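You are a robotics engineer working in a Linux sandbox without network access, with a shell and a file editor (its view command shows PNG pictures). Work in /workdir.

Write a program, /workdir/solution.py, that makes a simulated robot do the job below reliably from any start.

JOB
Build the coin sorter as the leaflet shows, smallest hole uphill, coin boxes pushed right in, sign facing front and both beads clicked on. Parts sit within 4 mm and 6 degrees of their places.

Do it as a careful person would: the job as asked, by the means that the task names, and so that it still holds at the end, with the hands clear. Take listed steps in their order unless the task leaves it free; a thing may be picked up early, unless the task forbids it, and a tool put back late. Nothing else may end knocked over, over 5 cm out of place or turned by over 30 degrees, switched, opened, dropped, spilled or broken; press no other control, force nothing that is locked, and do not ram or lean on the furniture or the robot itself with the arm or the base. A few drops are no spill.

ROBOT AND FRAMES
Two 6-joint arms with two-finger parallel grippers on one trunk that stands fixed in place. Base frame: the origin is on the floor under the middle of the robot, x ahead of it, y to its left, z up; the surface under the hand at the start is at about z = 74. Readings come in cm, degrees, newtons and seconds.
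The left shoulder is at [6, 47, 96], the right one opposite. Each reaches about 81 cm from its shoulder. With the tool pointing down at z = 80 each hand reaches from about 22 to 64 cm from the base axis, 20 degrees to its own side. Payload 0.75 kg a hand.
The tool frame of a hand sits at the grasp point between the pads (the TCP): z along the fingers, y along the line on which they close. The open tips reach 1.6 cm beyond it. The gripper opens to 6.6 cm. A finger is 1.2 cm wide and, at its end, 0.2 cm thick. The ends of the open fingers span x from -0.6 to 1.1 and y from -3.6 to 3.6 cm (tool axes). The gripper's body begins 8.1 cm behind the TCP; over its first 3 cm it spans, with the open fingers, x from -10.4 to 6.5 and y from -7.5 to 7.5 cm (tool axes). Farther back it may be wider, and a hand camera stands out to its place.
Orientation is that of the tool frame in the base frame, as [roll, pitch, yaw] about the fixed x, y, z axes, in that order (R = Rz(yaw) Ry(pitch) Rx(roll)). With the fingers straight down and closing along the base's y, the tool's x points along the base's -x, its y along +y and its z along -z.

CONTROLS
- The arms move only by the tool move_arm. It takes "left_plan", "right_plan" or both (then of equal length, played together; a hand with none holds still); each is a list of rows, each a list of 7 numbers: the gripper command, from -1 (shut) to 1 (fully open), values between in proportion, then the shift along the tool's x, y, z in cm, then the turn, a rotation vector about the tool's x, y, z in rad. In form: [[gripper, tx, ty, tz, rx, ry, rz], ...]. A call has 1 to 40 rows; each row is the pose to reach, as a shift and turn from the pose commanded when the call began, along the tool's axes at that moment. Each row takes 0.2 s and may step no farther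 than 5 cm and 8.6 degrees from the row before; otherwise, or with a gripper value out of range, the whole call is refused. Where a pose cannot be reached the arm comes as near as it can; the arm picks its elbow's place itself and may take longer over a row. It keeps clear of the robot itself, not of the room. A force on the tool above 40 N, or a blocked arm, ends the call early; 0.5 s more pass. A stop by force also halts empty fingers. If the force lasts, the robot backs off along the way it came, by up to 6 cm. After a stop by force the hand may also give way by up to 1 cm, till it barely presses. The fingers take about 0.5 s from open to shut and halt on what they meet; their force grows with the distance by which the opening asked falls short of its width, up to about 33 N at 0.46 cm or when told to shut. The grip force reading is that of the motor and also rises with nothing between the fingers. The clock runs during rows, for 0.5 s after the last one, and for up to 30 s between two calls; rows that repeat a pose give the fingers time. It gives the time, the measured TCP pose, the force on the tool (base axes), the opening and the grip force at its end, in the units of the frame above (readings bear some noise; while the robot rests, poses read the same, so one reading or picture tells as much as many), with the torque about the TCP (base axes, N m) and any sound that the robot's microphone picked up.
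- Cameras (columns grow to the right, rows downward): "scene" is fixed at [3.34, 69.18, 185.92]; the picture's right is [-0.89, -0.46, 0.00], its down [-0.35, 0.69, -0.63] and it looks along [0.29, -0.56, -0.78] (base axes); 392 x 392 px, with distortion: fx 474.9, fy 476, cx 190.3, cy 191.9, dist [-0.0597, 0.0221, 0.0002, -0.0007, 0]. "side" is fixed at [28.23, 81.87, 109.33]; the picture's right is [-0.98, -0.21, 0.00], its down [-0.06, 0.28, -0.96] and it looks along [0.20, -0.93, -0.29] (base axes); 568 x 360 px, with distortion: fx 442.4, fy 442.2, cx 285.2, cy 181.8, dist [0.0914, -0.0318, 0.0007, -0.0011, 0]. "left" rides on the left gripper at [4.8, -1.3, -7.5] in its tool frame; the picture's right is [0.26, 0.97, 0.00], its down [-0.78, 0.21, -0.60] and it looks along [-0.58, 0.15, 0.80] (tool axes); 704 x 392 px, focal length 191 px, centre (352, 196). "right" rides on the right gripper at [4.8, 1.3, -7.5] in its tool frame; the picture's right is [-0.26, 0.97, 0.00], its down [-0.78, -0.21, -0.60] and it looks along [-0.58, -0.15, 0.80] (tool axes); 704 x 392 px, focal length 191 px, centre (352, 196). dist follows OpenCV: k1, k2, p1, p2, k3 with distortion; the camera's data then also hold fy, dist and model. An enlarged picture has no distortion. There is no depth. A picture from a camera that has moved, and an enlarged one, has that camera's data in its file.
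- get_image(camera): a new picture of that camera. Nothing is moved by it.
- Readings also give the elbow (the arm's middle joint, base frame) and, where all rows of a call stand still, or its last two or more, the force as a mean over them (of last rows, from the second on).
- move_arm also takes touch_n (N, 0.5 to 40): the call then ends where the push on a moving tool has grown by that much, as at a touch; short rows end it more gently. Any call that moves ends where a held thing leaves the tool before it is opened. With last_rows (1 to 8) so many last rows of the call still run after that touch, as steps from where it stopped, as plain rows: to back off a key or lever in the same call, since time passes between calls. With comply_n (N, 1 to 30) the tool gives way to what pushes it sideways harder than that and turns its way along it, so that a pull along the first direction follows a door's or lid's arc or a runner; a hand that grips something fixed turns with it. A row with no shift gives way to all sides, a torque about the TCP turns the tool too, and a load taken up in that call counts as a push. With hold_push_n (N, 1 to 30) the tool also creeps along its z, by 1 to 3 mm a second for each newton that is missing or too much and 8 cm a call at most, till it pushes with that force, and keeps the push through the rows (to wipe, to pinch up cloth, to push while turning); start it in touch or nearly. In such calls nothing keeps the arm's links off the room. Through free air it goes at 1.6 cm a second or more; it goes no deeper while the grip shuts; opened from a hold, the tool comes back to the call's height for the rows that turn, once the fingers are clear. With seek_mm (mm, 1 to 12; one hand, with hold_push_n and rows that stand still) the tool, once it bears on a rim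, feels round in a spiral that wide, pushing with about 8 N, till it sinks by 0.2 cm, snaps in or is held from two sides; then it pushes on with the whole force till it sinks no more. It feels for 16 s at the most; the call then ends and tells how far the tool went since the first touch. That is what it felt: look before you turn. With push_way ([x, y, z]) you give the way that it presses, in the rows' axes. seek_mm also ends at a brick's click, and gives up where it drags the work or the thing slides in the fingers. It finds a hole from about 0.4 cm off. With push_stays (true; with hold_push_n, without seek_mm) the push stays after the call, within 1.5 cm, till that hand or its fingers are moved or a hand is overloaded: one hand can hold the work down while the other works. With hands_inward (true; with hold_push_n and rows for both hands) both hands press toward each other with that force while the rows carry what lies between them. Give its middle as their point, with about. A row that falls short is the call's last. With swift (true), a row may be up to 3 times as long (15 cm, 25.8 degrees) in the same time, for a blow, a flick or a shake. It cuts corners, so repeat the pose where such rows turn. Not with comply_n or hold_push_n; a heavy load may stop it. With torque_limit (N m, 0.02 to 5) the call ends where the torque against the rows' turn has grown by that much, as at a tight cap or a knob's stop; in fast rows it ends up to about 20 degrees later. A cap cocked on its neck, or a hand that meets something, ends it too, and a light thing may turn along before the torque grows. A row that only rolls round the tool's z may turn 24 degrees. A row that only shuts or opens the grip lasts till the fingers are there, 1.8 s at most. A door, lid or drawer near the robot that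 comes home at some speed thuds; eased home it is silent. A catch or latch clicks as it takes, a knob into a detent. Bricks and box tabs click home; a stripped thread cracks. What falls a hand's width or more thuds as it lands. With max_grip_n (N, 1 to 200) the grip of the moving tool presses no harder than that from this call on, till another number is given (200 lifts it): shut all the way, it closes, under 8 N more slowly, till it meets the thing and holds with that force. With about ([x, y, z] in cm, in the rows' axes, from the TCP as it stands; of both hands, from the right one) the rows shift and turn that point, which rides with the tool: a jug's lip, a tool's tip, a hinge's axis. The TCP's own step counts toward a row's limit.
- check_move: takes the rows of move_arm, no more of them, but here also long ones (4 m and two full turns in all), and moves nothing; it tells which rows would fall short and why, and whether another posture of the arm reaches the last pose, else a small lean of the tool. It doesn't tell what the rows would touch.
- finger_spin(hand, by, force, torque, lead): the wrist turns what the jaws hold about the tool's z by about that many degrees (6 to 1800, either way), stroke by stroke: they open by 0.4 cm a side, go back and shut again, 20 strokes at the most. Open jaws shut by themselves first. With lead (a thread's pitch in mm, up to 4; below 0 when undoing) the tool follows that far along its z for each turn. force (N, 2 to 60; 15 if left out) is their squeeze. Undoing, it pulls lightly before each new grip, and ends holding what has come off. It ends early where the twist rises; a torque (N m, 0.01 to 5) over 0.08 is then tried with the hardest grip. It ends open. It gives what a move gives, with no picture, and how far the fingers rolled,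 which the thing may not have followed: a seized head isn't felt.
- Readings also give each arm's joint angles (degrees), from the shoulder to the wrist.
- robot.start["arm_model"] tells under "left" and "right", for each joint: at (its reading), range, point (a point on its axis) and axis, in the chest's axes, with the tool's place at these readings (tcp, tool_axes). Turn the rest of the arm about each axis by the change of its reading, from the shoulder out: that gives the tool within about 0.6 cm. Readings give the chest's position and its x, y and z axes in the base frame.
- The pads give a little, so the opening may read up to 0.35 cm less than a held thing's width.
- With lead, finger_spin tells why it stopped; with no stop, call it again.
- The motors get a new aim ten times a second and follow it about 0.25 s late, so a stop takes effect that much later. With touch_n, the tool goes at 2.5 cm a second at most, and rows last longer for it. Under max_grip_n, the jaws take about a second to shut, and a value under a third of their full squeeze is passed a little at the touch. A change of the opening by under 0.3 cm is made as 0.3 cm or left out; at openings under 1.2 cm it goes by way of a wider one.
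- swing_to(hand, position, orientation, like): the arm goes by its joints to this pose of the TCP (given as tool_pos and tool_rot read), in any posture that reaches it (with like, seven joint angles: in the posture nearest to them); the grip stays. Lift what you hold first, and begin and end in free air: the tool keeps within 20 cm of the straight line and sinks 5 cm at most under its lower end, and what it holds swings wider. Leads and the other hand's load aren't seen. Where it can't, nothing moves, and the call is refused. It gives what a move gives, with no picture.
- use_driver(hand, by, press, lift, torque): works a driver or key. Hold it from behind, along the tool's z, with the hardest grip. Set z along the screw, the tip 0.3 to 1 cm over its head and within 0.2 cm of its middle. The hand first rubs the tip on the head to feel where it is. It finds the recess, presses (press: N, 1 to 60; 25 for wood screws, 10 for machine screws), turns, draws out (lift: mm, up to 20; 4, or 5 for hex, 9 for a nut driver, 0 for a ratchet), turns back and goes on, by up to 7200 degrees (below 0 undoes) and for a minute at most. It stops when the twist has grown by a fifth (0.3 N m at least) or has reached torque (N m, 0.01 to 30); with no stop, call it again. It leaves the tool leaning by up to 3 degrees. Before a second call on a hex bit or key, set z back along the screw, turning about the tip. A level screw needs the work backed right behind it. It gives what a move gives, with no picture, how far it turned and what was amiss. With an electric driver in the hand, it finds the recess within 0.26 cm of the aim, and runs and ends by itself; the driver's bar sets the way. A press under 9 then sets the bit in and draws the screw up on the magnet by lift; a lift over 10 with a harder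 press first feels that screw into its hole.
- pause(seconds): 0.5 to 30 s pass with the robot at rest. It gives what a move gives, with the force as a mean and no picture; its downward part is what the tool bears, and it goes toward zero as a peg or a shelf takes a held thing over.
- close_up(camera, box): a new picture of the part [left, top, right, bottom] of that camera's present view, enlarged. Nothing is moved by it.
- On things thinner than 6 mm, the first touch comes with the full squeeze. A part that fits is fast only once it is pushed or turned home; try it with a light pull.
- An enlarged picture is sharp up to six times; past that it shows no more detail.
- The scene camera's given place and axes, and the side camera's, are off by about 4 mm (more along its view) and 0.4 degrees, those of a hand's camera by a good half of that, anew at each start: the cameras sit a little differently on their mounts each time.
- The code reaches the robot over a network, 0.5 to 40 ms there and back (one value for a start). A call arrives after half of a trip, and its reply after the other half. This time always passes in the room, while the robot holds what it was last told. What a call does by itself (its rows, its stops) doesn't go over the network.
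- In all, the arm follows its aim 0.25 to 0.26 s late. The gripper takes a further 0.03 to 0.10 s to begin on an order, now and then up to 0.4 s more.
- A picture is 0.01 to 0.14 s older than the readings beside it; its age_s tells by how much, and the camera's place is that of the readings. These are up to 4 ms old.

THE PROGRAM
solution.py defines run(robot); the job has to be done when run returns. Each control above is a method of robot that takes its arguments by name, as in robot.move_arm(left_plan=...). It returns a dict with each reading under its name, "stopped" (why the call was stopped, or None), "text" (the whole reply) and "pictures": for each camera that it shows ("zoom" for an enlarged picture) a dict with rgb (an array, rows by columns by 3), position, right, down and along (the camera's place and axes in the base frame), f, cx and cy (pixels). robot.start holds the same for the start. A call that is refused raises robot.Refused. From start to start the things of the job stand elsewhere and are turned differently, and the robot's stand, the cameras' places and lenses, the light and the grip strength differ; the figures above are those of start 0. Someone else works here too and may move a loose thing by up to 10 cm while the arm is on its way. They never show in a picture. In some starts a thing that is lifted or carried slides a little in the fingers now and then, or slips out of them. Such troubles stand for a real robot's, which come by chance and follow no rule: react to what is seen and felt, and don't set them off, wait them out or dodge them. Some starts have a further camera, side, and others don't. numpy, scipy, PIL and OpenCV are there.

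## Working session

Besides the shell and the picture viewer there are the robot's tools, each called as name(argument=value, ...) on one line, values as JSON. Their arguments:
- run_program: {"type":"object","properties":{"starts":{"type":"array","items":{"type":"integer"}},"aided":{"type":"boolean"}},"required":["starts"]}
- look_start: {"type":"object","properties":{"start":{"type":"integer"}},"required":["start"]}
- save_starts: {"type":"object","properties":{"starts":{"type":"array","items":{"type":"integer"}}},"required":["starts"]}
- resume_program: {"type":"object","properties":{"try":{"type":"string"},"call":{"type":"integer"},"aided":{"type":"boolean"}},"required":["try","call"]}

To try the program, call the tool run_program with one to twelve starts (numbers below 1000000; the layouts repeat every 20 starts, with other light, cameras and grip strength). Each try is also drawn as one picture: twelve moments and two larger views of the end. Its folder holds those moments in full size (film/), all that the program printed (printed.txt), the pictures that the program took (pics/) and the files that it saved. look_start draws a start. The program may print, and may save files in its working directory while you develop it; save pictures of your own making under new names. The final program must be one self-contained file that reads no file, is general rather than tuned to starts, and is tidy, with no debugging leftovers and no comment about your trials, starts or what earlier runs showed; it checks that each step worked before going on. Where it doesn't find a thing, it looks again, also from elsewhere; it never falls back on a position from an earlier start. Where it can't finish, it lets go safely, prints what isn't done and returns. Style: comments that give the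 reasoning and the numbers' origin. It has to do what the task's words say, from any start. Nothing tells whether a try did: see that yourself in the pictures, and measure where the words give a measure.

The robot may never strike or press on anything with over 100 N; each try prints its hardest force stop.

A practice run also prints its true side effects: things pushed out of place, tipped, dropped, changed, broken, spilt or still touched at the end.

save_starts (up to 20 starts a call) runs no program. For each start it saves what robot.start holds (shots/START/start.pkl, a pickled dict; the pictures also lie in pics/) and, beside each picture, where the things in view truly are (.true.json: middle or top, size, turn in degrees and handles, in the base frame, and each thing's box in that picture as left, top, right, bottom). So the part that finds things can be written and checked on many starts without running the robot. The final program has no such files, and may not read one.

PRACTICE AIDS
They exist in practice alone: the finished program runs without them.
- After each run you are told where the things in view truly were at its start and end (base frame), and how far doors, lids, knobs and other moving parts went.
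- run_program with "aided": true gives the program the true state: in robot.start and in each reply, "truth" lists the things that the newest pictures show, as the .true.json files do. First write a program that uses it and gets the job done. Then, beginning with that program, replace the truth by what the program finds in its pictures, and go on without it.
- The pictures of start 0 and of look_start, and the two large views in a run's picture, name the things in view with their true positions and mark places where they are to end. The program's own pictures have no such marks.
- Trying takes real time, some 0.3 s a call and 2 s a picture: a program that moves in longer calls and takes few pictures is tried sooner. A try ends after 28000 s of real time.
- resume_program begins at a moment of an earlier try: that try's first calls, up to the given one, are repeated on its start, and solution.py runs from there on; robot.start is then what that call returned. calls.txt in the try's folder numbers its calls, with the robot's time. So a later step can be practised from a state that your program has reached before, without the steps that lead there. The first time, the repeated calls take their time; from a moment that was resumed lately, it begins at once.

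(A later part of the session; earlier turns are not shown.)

View /workdir/pics/b.png

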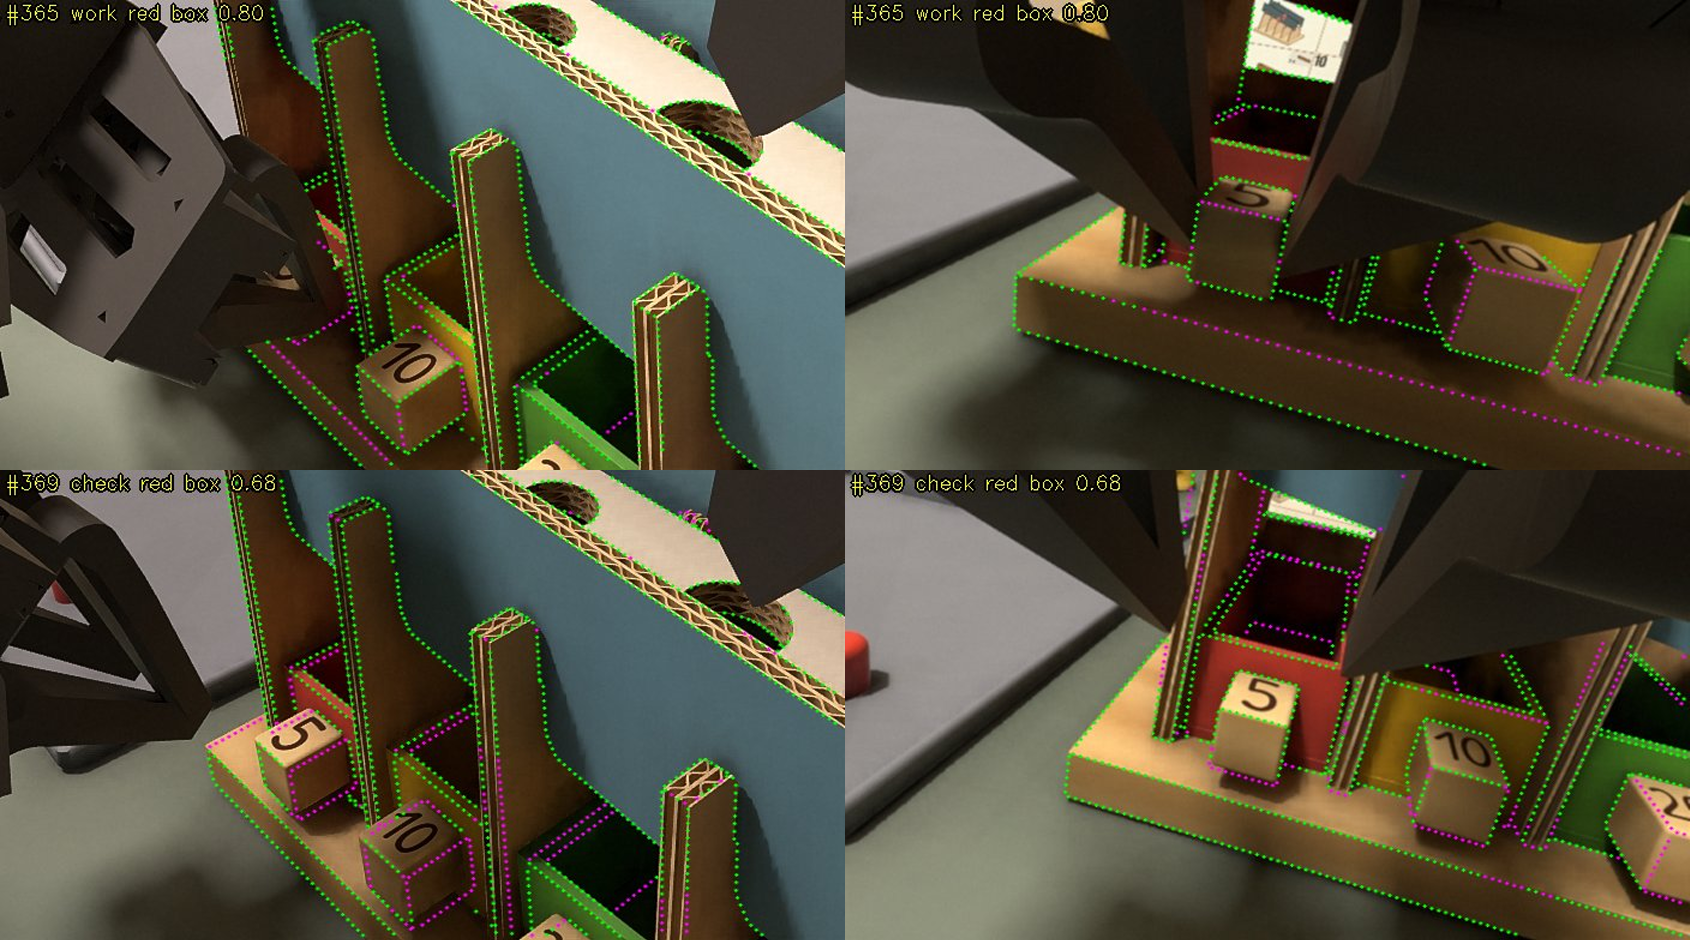

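```bash
cd /workdir && cp -r src /tmp/src_ctx9 && sed -n 1,75p src/10_geom.py; cat dev/lib.py; cat dev/sub.py; cat dev/final.py
```

```text
import colorsys
import itertools
from contextlib import suppress
from dataclasses import dataclass, replace

import cv2
import numpy as np
from scipy.spatial import ConvexHull
from scipy.spatial.transform import Rotation

# --------------------------------------------------------------------------------------
# Poses. All lengths are cm; a pose is a 4 x 4 matrix; a twist is (shift, rotation vector).
# --------------------------------------------------------------------------------------

DEG = np.pi / 180
inv = np.linalg.inv
norm = np.linalg.norm


def pose(p=(0, 0, 0), R=None):
    T = np.eye(4)
    T[:3, 3] = p
    if R is not None:
        T[:3, :3] = R
    return T


def shift(x=0.0, y=0.0, z=0.0):
    return pose((x, y, z))


def turn(axis, degrees):
    return from_twist(np.r_[0, 0, 0, np.eye(3)["xyz".index(axis)] * degrees * DEG])


def from_twist(t):
    return pose(t[:3], cv2.Rodrigues(np.array(t[3:], float))[0])


def to_twist(T):
    return np.r_[T[:3, 3], Rotation.from_matrix(T[:3, :3]).as_rotvec()]


def apply(T, points):
    return np.asarray(points, float) @ T[:3, :3].T + T[:3, 3]


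def difference(A, B):
    """The shift and turn, both along the outer axes, that take pose B to pose A."""
    return np.r_[A[:3, 3] - B[:3, 3], Rotation.from_matrix(A[:3, :3] @ B[:3, :3].T).as_rotvec()]


def nudged(T, t):
    """Pose T shifted and turned about its own origin, along the outer axes."""
    return pose(T[:3, 3] + t[:3], from_twist(t)[:3, :3] @ T[:3, :3])


# --------------------------------------------------------------------------------------
# Shapes: flat-faced solids whose edges are looked for in the pictures.
# --------------------------------------------------------------------------------------


class Shape:
    """A solid made of prisms and turned bodies. Each face has a material; each edge knows its two faces."""

    def __init__(self):
        self.points, self.faces, self.edge_list, self.bounds = [], [], [], []

    def _add_points(self, points):
        first = len(self.points)
        self.points.extend(points)
        return list(range(first, len(self.points)))

    def _add_bounds(self, index):
        points = np.array(self.points)[index]
import json,glob,sys,time,pickle
for _f in sorted(glob.glob('/workdir/src/[1-8]*.py')): exec(compile(open(_f).read(),_f,'exec'))
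np.set_printoptions(precision=3,suppress=True,linewidth=170)
def load(f):
    d=json.load(open(f[:-4]+'.json')); rgb=cv2.imread(f)[...,::-1].copy()
    R=np.array([d['right'],d['down'],d['along']]).T; u,_,v=np.linalg.svd(R)
    V=View(rgb,d['f'],d['cx'],d['cy'],Frame('cam',None,pose(d['position'],u@v))); V.name=f.split('/')[-1]; V.T0=V.camera.local.copy(); return V
def V_(run,n): return load(sorted(glob.glob('/workdir/runs/%03d*/pics/%03d_*.png'%(run,n)))[0])
def show(ims,out='pics/a.png',cols=2):
    h=max(i.shape[0] for i in ims); w=max(i.shape[1] for i in ims)
    W=np.zeros((h*((len(ims)+cols-1)//cols),w*cols,3),np.uint8)
    for k,i in enumerate(ims): W[h*(k//cols):h*(k//cols)+i.shape[0],w*(k%cols):w*(k%cols)+i.shape[1]]=i
    cv2.imwrite('/workdir/'+out,W[...,::-1])
def overlay(view,drawn,counted=None,s=1.5,rot=True,text=''):
    view.render(drawn); im=cv2.resize(view.rgb,None,fx=s,fy=s,interpolation=cv2.INTER_CUBIC)
    for fr in (drawn if counted is None else counted):
        e=view.edge_points(fr)
        if not len(e.points): continue
        px=view.pixel_of(apply(fr.world(),e.points)); pl,q=view.edge_candidates(e,3)
        hit=np.max(q*np.exp(-.5*((pl-np.sum(px*e.normal,1)[:,None])/1.2)**2),1)
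        for p,h in zip(px,hit):
            cv2.circle(im,tuple(np.rint(((p+.5)*s-.5)*16).astype(int)),16,(0,255,0) if h>.3 else (255,0,255),-1,cv2.LINE_AA,4)
    if rot and view.width==704: im=im[::-1,::-1].copy()
    cv2.putText(im,getattr(view,'name','')+' '+text,(4,14),0,.5,(255,255,0))
    return im
def rectify(view,T,ur,vr,s=50,grid=1):
    U,V=np.meshgrid(np.arange(ur[0],ur[1],1/s),np.arange(vr[1],vr[0],-1/s))
    q=view.pixel_of(apply(T,np.stack([U,V,0*U],-1))).astype('f4')
    im=cv2.remap(view.rgb,q[...,0],q[...,1],cv2.INTER_CUBIC); ov=im.copy()
    for u in range(int(np.ceil(ur[0])),int(ur[1])+1,grid):
        x=int(round((u-ur[0])*s)); cv2.line(ov,(x,0),(x,9999),(0,255,255),1); cv2.putText(im,str(u),(x+2,12),0,.4,(255,255,255))
    for v in range(int(np.ceil(vr[0])),int(vr[1])+1,grid):
        y=int(round((vr[1]-v)*s)); cv2.line(ov,(0,y),(9999,y),(0,255,255),1); cv2.putText(im,str(v),(2,y-2),0,.4,(255,255,255))
    return cv2.addWeighted(im,.75,ov,.25,0)
def pnp(view,pts,px,rot=True):
    """seed the camera from clicked pixels (in the rotated picture)"""
    from scipy.optimize import least_squares
    px=np.array(px,float); px=[703,391]-px if rot else px; T0=view.camera.local.copy()
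    def r(x):
        view.camera.local=T0@from_twist(x); return np.r_[(view.pixel_of(pts)-px).ravel(),x/slack(2,5)]
    r(least_squares(r,np.zeros(6)).x)
def bundle(views,build,P,free,rounds=((8,4),(5,2.5),(4,1.5),(3,1),(3,.8)),cam=slack(2,5),verbose=True):
    """build(P)->list of frames (world poses); fits cameras and the parameters in free {name:sigma}"""
    P0=dict(P); names=list(free); Tp=[v.camera.local.copy() for v in views]
    for reach,width in rounds:
        frames=build(P); groups=[]
        for iv,v in enumerate(views):
            v.render(frames+getattr(v,'extra',[]))
            for k,fr in enumerate(frames):
                e=v.edge_points(fr,3.0)
                if len(e.points): groups.append((iv,k,e,*v.edge_candidates(e,reach)))
        for it in range(3):
            def pts(frs,k,e):
                sh=frs[k].shape; en=sh.points[sh.edge_ends[e.index]]
                return apply(frs[k].world(),en[:,0]+e.along[:,None]*(en[:,1]-en[:,0]))
            frs=build(P); alt=[build({**P,n:P[n]+1e-3}) for n in names]
            N=6*len(views)+len(names); st=np.r_[np.tile(1/cam**2,len(views)),[1/free[n]**2 for n in names]]
            dep=np.r_[np.concatenate([to_twist(inv(T)@v.camera.local) for T,v in zip(Tp,views)]),[P[n]-P0[n] for n in names]]
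            H=np.diag(st); g=-st*dep
            for iv,k,e,pl,q in groups:
                v=views[iv]; w=pts(frs,k,e); a=np.sum(v.pixel_of(w)*e.normal,1); J=np.zeros((len(a),N))
                for j in range(6):
                    d=np.zeros(6); d[j]=1e-4
                    J[:,6*iv+j]=(np.sum(v.project(apply(inv(v.camera.world()@from_twist(d)),w))*e.normal,1)-a)/1e-4
                for j in range(len(names)): J[:,6*len(views)+j]=(np.sum(v.pixel_of(pts(alt[j],k,e))*e.normal,1)-a)/1e-3
                gaps=pl-a[:,None]; b=q*np.exp(-.5*(gaps/width)**2); sh=b/(b.sum(1,keepdims=True)+.15); wt=e.weight/(4*width**2)
                H+=J.T@(J*(wt*sh.sum(1))[:,None]); g+=J.T@(wt*np.sum(sh*gaps,1))
            C=inv(H); x=C@g
            for iv,v in enumerate(views): v.camera.local=v.camera.local@from_twist(x[6*iv:6*iv+6])
            for j,n in enumerate(names): P[n]+=x[6*len(views)+j]
    if verbose: print(' '.join('%s=%.3f(%.3f)'%(n,P[n],np.sqrt(C[6*len(views)+j,6*len(views)+j])) for j,n in enumerate(names)))
    return build(P)
def dbg(*a): print(*a)
def tw(t): return np.array2string(np.array(t)*[1,1,1,1/DEG,1/DEG,1/DEG],precision=2,suppress_small=True,max_line_width=200).replace('  ',' ')
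_KEYS={}
def pic_by_key(d,key):
    if d not in _KEYS:
        kf=d+'/keys.json'
        try: _KEYS[d]=json.load(open(kf))
        except Exception:
            _KEYS[d]={str(int(cv2.imread(f)[::7,::7].astype(int).sum())):f for f in glob.glob(d+'/pics/*.png')}; json.dump(_KEYS[d],open(kf,'w'))
    return _KEYS[d][str(key)]
def load_fit(run,n):
    """views of a saved fit, each with .drawn/.counted frames in world poses (frames shared by name)"""
    d=sorted(glob.glob('/workdir/runs/%s*'%run))[0]; rec=pickle.load(open(d+'/fit%03d.pkl'%n,'rb'))
    L,R,B=Frame('left tray',shape=left_tray_shape()),Frame('right tray',shape=right_tray_shape()),Frame('board',shape=board_shape())
    shapes={f.name:f.shape for f in [L,R,B]+kit(L,R,B)}; shapes.update({'left hand':hand_shape(-1.3),'right hand':hand_shape(1.3),'link':plain_block((-3.5,3.5),(-3.5,3.5),(-3,33))})
    fs=[finger_shape(-1),finger_shape(1)]; F={}; views=[]
    for key,cam,drawn,counted in rec['views']:
        v=load(pic_by_key(d,key)); v.read=v.camera.local.copy(); v.camera.local=cam; v.drawn=[]; k=0
        for name,T in drawn:
            if name=='finger': v.drawn.append(Frame(name,None,T,fs[k%2])); k+=1
            elif name=='link': v.drawn.append(Frame(name,None,T,shapes[name]))
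            else: v.drawn.append(F.setdefault(name,Frame(name,None,T,shapes[name])))
        v.counted=[F[c] for c in counted if c in F]; views.append(v)
    return rec['what'],views,F

def yaw_of(T): return np.arctan2(T[1, 0], T[0, 0]) / DEG
def dbg(*a): pass
def sub(f,a,b):
    f='/workdir/'+f; s=open(f).read(); assert s.count(a)==1,(f,a,s.count(a)); open(f,'w').write(s.replace(a,b))
# final.py: concatenates the sources without the development lines into solution.py
import glob,re,ast
head=open('/workdir/src/head.txt').read().strip('\n')
parts=[open(f).read().strip('\n') for f in sorted(glob.glob('/workdir/src/[0-9]*.py'))]
text=head+'\n'+'\n\n\n'.join(parts)+'\n'
text=''.join(l for l in text.splitlines(True) if not re.match(r'\s*(dbg\(|self\.report\(|checkpoint\()',l))
ast.parse(text); assert not re.search(r'dbg|report|checkpoint|\btw\(',text)
open('/workdir/solution.py','w').write(text)
for n,l in enumerate(text.split('\n'),1):
    if len(l)>120: print('long',n,len(l),l.strip()[:70])
names=set(re.findall(r'^\s*(?:def|class) (\w+)',text,re.M))|set(re.findall(r'\b([A-Z][A-Z_]+)\b',text))|set(re.findall(r'self\.(\w+)',text))
print('used once:',[n for n in names if len(re.findall(r'\b%s\b'%n,text))<2], len(text.split('\n')),'lines')
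```

```bash
cd /workdir && sed -n 647,915p runs/042_start16/log.txt | grep -v "bearing 0\.[789]" | cut -c1-170 | sed -n 1,175p
```

```text
== left post right lean 45 [ 0.   0.  15.5] to [6.9 7.5 0. ]
  #390 locate left post 0.85/351 right h[ 0.09 -0.08 -0.05 -0.21 -0.26 0.04] left po[-0.01 -0.  -0.01 0.22 -0.38 0.01] left post 0.95/137
  #392 locate left post 0.85/344 right h[ 0.04 -0.03 -0.  -0.1 -0.12 -0.01] left po[-0.  -0.01 -0.01 0.07 -0.12 0.01] left post 0.93/152
pinch miss [ 0.04 -0.01  0.13]
opening 0.65
stations [array([-5.38, 22.36, 19.3 ]), array([-31.16,   1.31,  27.77])]
  #395 search left post 0.90/386 right h[ 0.06 0.47 0.03 0.5 -0.59 -0.3 ] pads[-0.04 0.01 -0.03 -0.09 0.54 -0.23] left post 0.89/344
  #396 work left post 0.77/3068 right h[ 0.03 -0.16 -0.07 -0.16 0.5  0. ] pads[-0.02 -0.  0.05 -0.01 -0.22 -0.13] left post 0.91/338
  #399 work left post 0.83/3210 right h[-0.05 0.09 0.04 -0.03 -0.36 -0.27] pads[-0.01 0.  -0.03 -0.  0.65 -0.03] left post 0.90/349
settled [-0.04  0.04  0.08]
 in 2.9 [0.13 0.09 0.64]
  #402 search left post 0.91/419 right h[ 0.08 -0.05 0.01 -0.12 0.01 0.28] pads[ 0.05 0.01 -0.1 -0.02 0.82 -0.02] left post 0.89/334
  #403 work left post 0.85/3259 right h[ 0.03 -0.02 0.  0.09 0.16 0.02] pads[-0.02 0.01 0.02 0.02 0.21 -0.03] left post 0.90/337
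settled [ 0.01 -0.01  0.  ]
 in 2.9 [0.18 0.12 0.59]
  #406 work left post 0.85/3323 right h[ 0.01 -0.18 -0.25 0.2  0.54 0.33] pads[-0.04 -0.02 0.19 0.25 0.21 0.04] left post 0.89/396
settled [0.05 0.01 0.17]
 in 2.9 [0.52 0.26 0.6 ]
  #409 search left post 0.90/445 right h[ 0.03 -0.04 0.2 -0.44 0.04 0.38] pads[ 0.01 -0.02 -0.01 0.11 2.19 -0.01] left post 0.90/377
  #410 work left post 0.86/3226 right h[-0.02 0.01 -0.06 0.22 0.16 -0.21] pads[-0.03 -0.02 0.02 0.12 0.13 -0.01] left post 0.91/376
settled [-0.04 -0.01 -0.26]
 in 2.9 [0.01 0.25 0.48]
  #413 search left post 0.92/446 right h[-0.04 0.07 -0.03 0.4 -0.12 -0.19] pads[ 0.05 -0.01 -0.08 0.15 1.2 -0.01] left post 0.91/392
  #414 work left post 0.85/3296 right h[-0.02 -0.  -0.09 0.2 -0.02 -0.27] pads[-0.05 -0.02 0.06 0.13 0.37 0.09] left post 0.92/389
settled [-0.02  0.03 -0.06]
 in 2.9 [-0.12  0.01 -0.24]
 in 1.93 [-0.13 -0.08 -0.13]
 in 0.97 [0.05 0.09 0.03]
 in 0.0 [0.19 0.33 0.57]
  #417 work left post 0.82/3418 right h[ 0.07 -0.08 0.05 0.08 -0.34 0.11] pads[-0.02 -0.02 -0.02 -0.26 0.8  0.31] left post 0.84/245
  #420 search left post 0.91/548 right h[ 0.01 0.  0.  -0.18 0.06 0.05] pads[ 0.04 -0.  -0.06 -0.18 0.  0.22] left post 0.89/245
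  #421 work left post 0.83/3454 right h[-0.  -0.  -0.01 0.14 0.1 -0.07] pads[-0.01 -0.01 -0.  -0.2  0.11 0.24] left post 0.89/244
seen [-0.03 0.23 0.09 0.26 -0.13 0.31]
  #425 check left post 0.83/3586 right h[-0.09 -0.  0.17 -0.9  0.27 -0.59] left po[ 0.09 0.1  0.06 -0.07 0.25 -0.04] left post 0.89/344
left at [ 0.02 0.17 0.06 -0.23 0.13 -0.04] 0.8901346740760185
-- checkpoint 988 clock 1746 cpu 276
== right post right lean 45 [ 0.   0.  15.5] to [ 6.9 -7.5  0. ]
  #427 locate right post 0.86/199 right h[ 0.05 0.02 -0.  0.04 -0.15 -0.05] right p[-0.01 0.  -0.  -0.07 -0.29 -0.03] right post 0.93/141
  #429 locate right post 0.91/185 right h[ 0.  0.01 -0.02 0.02 -0.02 0.01] right p[ 0.  0.  -0.  -0.01 -0.01 0.04] right post 0.95/150
pinch miss [-0.04 -0.01  0.02]
opening 0.65
stations [array([-18.79,  20.2 ,  23.15]), array([-4.35, 33.56, 22.08])]
  #432 search right post 0.87/857 right h[-0.25 0.08 -0.04 0.68 1.32 0.3 ] pads[-0.01 -0.02 -0.06 0.14 -0.49 -0.05] right post 0.94/434
  #433 work right post 0.86/4292 right h[ 0.04 -0.06 -0.06 -0.03 -0.04 -0.06] pads[-0.  -0.02 0.04 0.23 0.13 -0.13] right post 0.94/433
  #436 work right post 0.86/4483 right h[ 0.06 -0.17 -0.1 -0.16 -0.23 -0.13] pads[ 0.  -0.01 0.05 0.39 0.16 -0.25] right post 0.92/433
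settled [-0.01  0.11  0.02]
 in 2.9 [-0.03 -0.03 -0.13]
 in 1.93 [-0.08 -0.02 -0.13]
 in 0.97 [0.11 0.16 0.47]
  #439 work right post 0.86/4530 right h[ 0.06 0.08 0.08 0.12 -0.18 0.04] pads[-0.03 -0.02 -0.04 0.29 0.03 -0.24] right post 0.92/356
 in 0.0 [0.09 0.37 0.43]
  #442 search right post 0.88/778 right h[ 0.05 0.01 0.03 0.1 -0.34 0.03] pads[ 0.02 -0.01 -0.03 0.32 0.63 -0.32] right post 0.94/320
  #443 work right post 0.88/4396 right h[ 0.01 -0.04 -0.03 -0.02 0.08 -0.01] pads[-0.01 -0.01 0.02 0.31 -0.1 -0.31] right post 0.94/323
seen [-0.03 0.21 0.16 0.03 -0.04 0.05]
  #447 check right post 0.88/4932 right h[ 0.04 0.  0.03 0.03 -0.13 -0.02] right p[ 0.15 0.13 0.09 -0.35 0.48 -0.11] right post 0.91/406
left at [-0.04 0.3  0.09 -0.59 -0.05 -0.11] 0.9069576094030943
-- checkpoint 1058 clock 1856 cpu 300
== sign right lean 50 [ 0.  -2.   2.8] to [ 6.9   0.   13.78]
  #449 locate sign 0.80/436 right h[-0.01 0.03 0.01 0.09 0.07 0.06] sign[ 0.03 -0.  0.02 -0.04 0.13 -0.51] sign 0.90/150
  #451 locate sign 0.80/268 right h[ 0.01 0.03 0.01 0.15 -0.19 -0.02] sign[ 0.02 -0.02 0.02 0.16 -0.3 -0.37] sign 0.91/109
pinch miss [0.07 0.03 0.09]
opening 1.48
stations [array([-15.84,  16.68,  19.3 ]), array([-33.81,   1.54,  14.53])]
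  #454 search sign 0.81/1467 right h[-0.02 0.  -0.04 0.36 0.2  0.42] pads[ 0.  -0.01 -0.05 -0.57 -0.64 0.11] sign 0.81/1256
  #455 work sign 0.87/3107 right h[0.  0.06 0.  0.23 0.12 0.11] pads[ 0.04 0.  -0.04 -0.33 0.1 -0.09] sign 0.83/1257
  #458 search sign 0.70/1552 right h[-0.21 0.36 -0.3  0.89 0.84 -0.38] pads[-0.21 0.06 0.14 -0.28 -0.88 -0.65] sign 0.68/1354
  #459 work sign 0.84/3256 right h[ 0.1 -0.13 -0.04 -0.32 -0.13 0.2 ] pads[-0.02 0.03 0.03 -0.56 -0.03 -0.2 ] sign 0.76/1353
settled [ 0.04 -0.03  0.12] [-0.01 -0.03  0.14] [0.11 0.31 0.  ] [-0.04  0.32  0.  ]
 peg [0.09 0.01 0.18]
  #462 work sign 0.84/3338 right h[ 0.06 -0.13 0.02 -0.27 -0.22 0.18] pads[ 0.05 0.  -0.02 -0.66 0.36 0.15] sign 0.74/1377
settled [0.01 0.03 0.1 ] [-0.01  0.03  0.12] [0.24 0.32 0.  ] [0.08 0.24 0.  ]
 in 4.42 [0.11 0.24 0.87]
  #465 search sign 0.77/1604 right h[ 0.05 -0.05 0.04 0.39 -0.23 -0.04] pads[ 0.01 0.01 0.  -0.47 2.27 0.02] sign 0.75/1376
  #466 work sign 0.87/3354 right h[ 0.21 -0.22 0.03 -0.74 -0.69 0.17] pads[-0.02 -0.01 0.05 -0.74 0.18 0.39] sign 0.78/1373
 peg [ 0.02 -0.19 -0.13]
  #469 work sign 0.87/3353 right h[ 0.1  0.05 -0.05 -0.1 -0.03 0.04] pads[ 0.04 -0.01 -0.04 -0.57 0.05 0.36] sign 0.80/1377
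settled [ 0.02 -0.01  0.06] [ 0.02 -0.01  0.04] [0.11 0.24 0.  ] [0.02 0.2  0.  ]
 in 4.42 [0.16 0.18 0.45]
  #472 work sign 0.85/3375 right h[-0.24 -0.  0.01 0.44 0.72 -0.2 ] pads[-0.05 0.02 0.01 -0.16 -0.89 -0.08] sign 0.77/1362
 peg [-0.01  0.04 -0.22]
  #475 search sign 0.71/1606 right h[-0.12 0.39 0.03 1.17 -0.15 -0.44] pads[ 0.01 0.12 -0.02 -1.19 -1.05 -1.02] sign 0.69/1390
  #476 work sign 0.86/3332 right h[ 0.08 -0.18 0.05 -0.55 -0.14 0.19] pads[ 0.04 0.05 -0.02 -1.1  0.25 -0.25] sign 0.80/1392
settled [0.05 0.02 0.03] [0.05 0.02 0.05] [0.14 0.15 0.  ] [0.26 0.29 0.  ]
 in 4.42 [0.2  0.11 0.78]
  #479 work sign 0.87/3374 right h[ 0.16 -0.27 -0.04 -0.99 -0.43 -0.05] pads[-0.04 0.04 0.01 -0.44 0.33 -0.35] sign 0.82/1367
 peg [-0.03  0.05 -0.01]
 splay 0.049837818540170886 0.25138555493374604 -0.34077386819678757
settled [ 0.03  0.04 -0.11] [-0.04  0.04 -0.12] [0.54 0.05 0.  ] [0.43 0.25 0.  ]
  #482 search sign 0.68/1621 right h[-0.16 0.61 -0.14 1.88 0.02 -0.05] pads[ 0.03 0.1  0.08 -0.91 0.88 -0.85] sign 0.67/1389
  #483 work sign 0.84/3343 right h[ 0.13 -0.15 -0.08 -0.35 -0.31 0.1 ] pads[-0.04 0.03 0.09 -1.4  0.23 0.07] sign 0.80/1392
settled [0.02 0.11 0.62] [0.06 0.1  0.79] [0.57 0.18 0.  ] [0.22 0.17 0.  ]
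 in 4.42 [0.15 0.3  1.45]
  #484 bearing doubtful 0.78/601 left ha[ 0.1 -0.02 -0.06 0.02 -0.45 -0.04] board[ 0.69 0.05 -0.  0.  0.  -0.29]
  #487 search sign 0.79/1523 right h[ 0.09 -0.64 0.15 -0.45 0.22 -0.65] pads[-0.03 -0.05 -0.07 -1.08 1.71 1.2 ] sign 0.77/1308
  #488 work sign 0.87/3357 right h[-0.07 0.1  0.02 0.33 0.15 -0.01] pads[ 0.08 -0.03 -0.08 -0.7  0.04 0.79] sign 0.83/1302
  #489 bearing 0.68/642 left ha[-0.08 0.05 -0.03 0.11 0.05 -0.07] board[-0.45 0.04 -0.  -0.  -0.  0.54]
  #491 work sign 0.87/3285 right h[ 0.02 -0.07 0.15 -1.27 -0.19 0.84] pads[ 0.06 -0.02 -0.06 -0.69 -0.7  0.44] sign 0.85/1351
settled [-0.15 -0.03 -0.17] [-0.17 -0.03 -0.18] [-0.65  0.25  0.  ] [-0.24  0.27  0.  ]
 peg [0.09 0.07 0.21]
  #494 search sign 0.74/1543 right h[-0.17 0.15 -0.01 0.57 0.29 -0.35] pads[-0.07 0.02 -0.02 0.08 -4.44 -1.13] sign 0.72/1354
  #495 work sign 0.88/3371 right h[ 0.12 -0.37 0.14 -1.38 -0.48 -0.09] pads[ 0.03 -0.01 -0.01 -0.22 0.25 0.1 ] sign 0.81/1351
settled [-0.03  0.01  0.1 ] [-0.    0.01  0.05] [0.06 0.1  0.  ] [0.12 0.35 0.  ]
 in 4.42 [-0.01  0.15  0.52]
  #498 work sign 0.88/3391 right h[ 0.01 -0.08 -0.03 -0.04 0.01 0.2 ] pads[ 0.03 0.  -0.05 -0.16 0.5  0.02] sign 0.82/1379
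 peg [ 0.07 -0.03  0.15]
  #501 work sign 0.88/3412 right h[-0.02 -0.04 0.01 -0.13 -0.  0.12] pads[ 0.  -0.  0.  -0.22 0.11 0.16] sign 0.81/1384
settled [ 0.05 -0.02  0.07] [ 0.08 -0.02  0.04] [0.04 0.13 0.  ] [0.11 0.16 0.  ]
 in 4.42 [0.17 0.19 0.56]
  #504 work sign 0.87/3375 right h[-0.01 -0.21 0.08 -0.43 0.05 -0.22] pads[ 0.01 0.  -0.04 0.17 1.03 -0.16] sign 0.80/1381
 peg [-0.05 -0.03 -0.03]
 splay 0.25894521938595805 0.4162881642368994 -0.31867147242547067
settled [-0.03  0.    0.06] [-0.01  0.    0.06] [0.09 0.26 0.  ] [0.04 0.42 0.  ]
  #507 search sign 0.76/1602 right h[ 0.17 0.12 0.02 0.02 -0.3  0.17] pads[ 0.01 -0.03 -0.  -0.19 0.17 0.45] sign 0.75/1391
  #508 work sign 0.87/3355 right h[-0.01 0.06 -0.06 0.27 0.09 0.1 ] pads[ 0.04 -0.01 -0.05 -0.14 0.02 0.25] sign 0.80/1381
settled [ 0.04 -0.04  0.04] [ 0.02 -0.04  0.01] [0.03 0.12 0.  ] [-0.05  0.14  0.  ]
 in 4.42 [0.24 0.23 0.42]
  #511 work sign 0.88/3385 right h[-0.19 0.01 0.04 0.09 0.23 -0.12] pads[-0.06 0.  0.04 -0.17 0.43 -0.02] sign 0.82/1359
 peg [-0.11  0.04  0.12]
  #514 work sign 0.83/3358 right h[-0.04 0.18 -0.16 0.31 0.49 -0.06] pads[-0.01 0.02 0.06 1.66 0.21 -1.03] sign 0.71/1362
settled [ 0.03  0.03 -0.01] [-0.02  0.03  0.01] [0.16 0.11 0.  ] [-0.01  0.09  0.  ]
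 in 4.42 [-0.12  0.16  0.67]
  #517 search sign 0.81/1542 right h[-0.07 0.09 0.18 0.51 -0.03 -0.09] pads[ 0.08 -0.01 -0.16 -0.46 1.28 0.18] sign 0.81/1357
  #518 work sign 0.88/3322 right h[ 0.05 -0.18 0.04 -0.67 -0.16 -0.05] pads[-0.04 -0.01 0.07 -0.32 0.04 0.16] sign 0.82/1361
 peg [0.05 0.03 0.08]
 splay 0.17406127581186048 0.46537716069253854 -0.385657942440339
settled [ 0.04 -0.    0.11] [-0.02 -0.    0.1 ] [0.06 0.17 0.  ] [-0.03  0.47  0.  ]
  #521 work sign 0.83/3308 right h[ 0.  0.08 -0.21 0.15 0.25 0.14] pads[-0.04 -0.02 0.09 1.59 0.38 -0.64] sign 0.75/1325
settled [-0.01  0.02 -0.06] [-0.04  0.02 -0.04] [0.23 0.18 0.  ] [ 0.15 -0.06  0.  ]
 in 4.42 [0.24 0.12 0.74]
  #524 work sign 0.84/3341 right h[ 0.11 -0.1  0.07 0.23 -0.38 0.29] pads[-0.  -0.02 -0.02 0.09 1.28 0.27] sign 0.72/1353
 peg [0.04 0.01 0.2 ]
  #527 work sign 0.82/3248 right h[-0.12 0.12 -0.14 -0.15 0.44 -0.27] pads[ 0.06 -0.02 0.09 1.65 0.67 -0.64] sign 0.69/1333
settled [ 0.01  0.01 -0.04] [-0.05  0.01 -0.07] [0.16 0.1  0.  ] [0.08 0.03 0.  ]
 in 4.42 [0.03 0.34 0.74]
  #530 search sign 0.74/1548 right h[ 0.18 0.03 0.09 -0.04 -0.44 0.25] pads[-0.09 -0.03 -0.11 0.01 1.15 0.27] sign 0.72/1372
  #531 work sign 0.87/3287 right h[ 0.01 -0.01 0.02 -0.09 -0.06 -0.01] pads[ 0.02 -0.02 0.04 0.33 0.18 -0.11] sign 0.80/1367
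Mishap: the sign does not go in.
  #532 find board 0.84/602 board[-0.36 0.15 -0.  0.  -0.  -0.28] left ha[-0.04 0.01 -0.02 0.46 0.35 -0.23]
stations [array([-15.84,  16.68,  19.3 ]), array([-33.81,   1.54,  14.53])]
  #535 search sign 0.80/1510 right h[-0.01 0.27 0.05 0.04 -0.22 0. ] pads[-0.08 -0.02 0.1 -0.05 0.52 0.03] sign 0.79/1338
  #536 work sign 0.88/3064 right h[-0.06 0.14 0.02 0.46 0.28 0.15] pads[ 0.11 -0.02 -0.11 0.15 0.04 -0.02] sign 0.85/1331
  #539 work sign 0.88/3265 right h[-0.07 0.11 -0.05 0.22 0.38 -0.12] pads[-0.1 -0.01 -0.01 -0.29 -0.64 0.01] sign 0.83/1337
settled [ 0.04  0.02 -0.03] [0.05 0.02 0.02] [0.06 0.08 0.  ] [-0.05  0.17  0.  ]
 peg [-0.   -0.01 -0.09]
  #542 work sign 0.89/3316 right h[ 0.08 -0.03 0.07 -0.02 -0.48 0.16] pads[ 0.07 -0.01 -0.01 -0.31 0.54 0.1 ] sign 0.84/1355
settled [0.04 0.01 0.14] [0.03 0.01 0.12] [0.03 0.07 0.  ] [-0.04  0.15  0.  ]
 in 4.42 [0.09 0.25 0.61]
  #545 work sign 0.88/3302 right h[ 0.04 -0.18 -0.01 -0.59 -0.14 -0.07] pads[-0.06 -0.  -0.  -0.4  0.29 0.07] sign 0.82/1337
 peg [0.06 0.12 0.14]
 splay 0.12695435682613 0.36322717755774026 -0.3581364103658051
settled [-0.05  0.03 -0.09] [ 0.01  0.03 -0.1 ] [0.04 0.13 0.  ] [-0.1   0.36  0.  ]
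  #548 work sign 0.81/3273 right h[-0.16 0.09 -0.13 0.1  0.78 -0.31] pads[ 0.04 -0.  0.03 0.51 -0.41 -0.51] sign 0.69/1335
settled [ 0.01 -0.01 -0.02] [ 0.03 -0.01 -0.04] [0.21 0.09 0.  ] [0.08 0.03 0.  ]
 in 4.42 [0.03 0.05 0.01]
  #551 work sign 0.88/3415 right h[-0.02 -0.02 0.06 0.75 0.24 0.05] pads[-0.09 -0.01 -0.06 -0.45 0.13 0.18] sign 0.83/1355
 in 3.32 [ 0.1   0.02 -0.03]
 in 2.21 [ 0.07 -0.04 -0.03]
  #554 search sign 0.70/1638 right h[ 0.07 -0.33 -0.03 -1.37 -0.11 0.28] pads[ 0.09 -0.09 0.22 0.18 -0.09 0.61] sign 0.69/1400
  #555 work sign 0.80/3927 right h[-0.03 0.19 0.05 0.64 0.01 -0.11] pads[-0.06 -0.05 -0.08 0.52 0.79 0.23] sign 0.68/1411
 in 1.11 [0.02 0.07 0.06]
 in 0.0 [0.09 0.03 0.35]
  #558 search sign 0.80/1577 right h[ 0.19 -0.18 0.02 -0.16 -0.54 0.41] pads[ 0.06 -0.05 0.06 -0.36 0.93 0.37] sign 0.80/1328
  #559 work sign 0.88/4269 right h[ 0.05 0.06 -0.04 0.29 -0.24 0.04] pads[-0.08 -0.01 -0.05 -0.13 0.39 0.07] sign 0.83/1335
seen [-0.07 0.04 0.04 0.09 0.66 -0.05]
  #563 check sign 0.86/4969 right h[ 0.1  0.05 0.06 0.17 -0.35 0.06] sign[-0.05 0.03 0.07 -0.09 0.53 -0.08] sign 0.83/1664
left at [-0.03 0.04 0.07 -0.09 0.53 -0.08] 0.8311717296854952
-- checkpoint 1530 clock 2470 cpu 453
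== right bead left lean 50 [0.  0.  1.1] to [ 0.   11.8  15.54]
```

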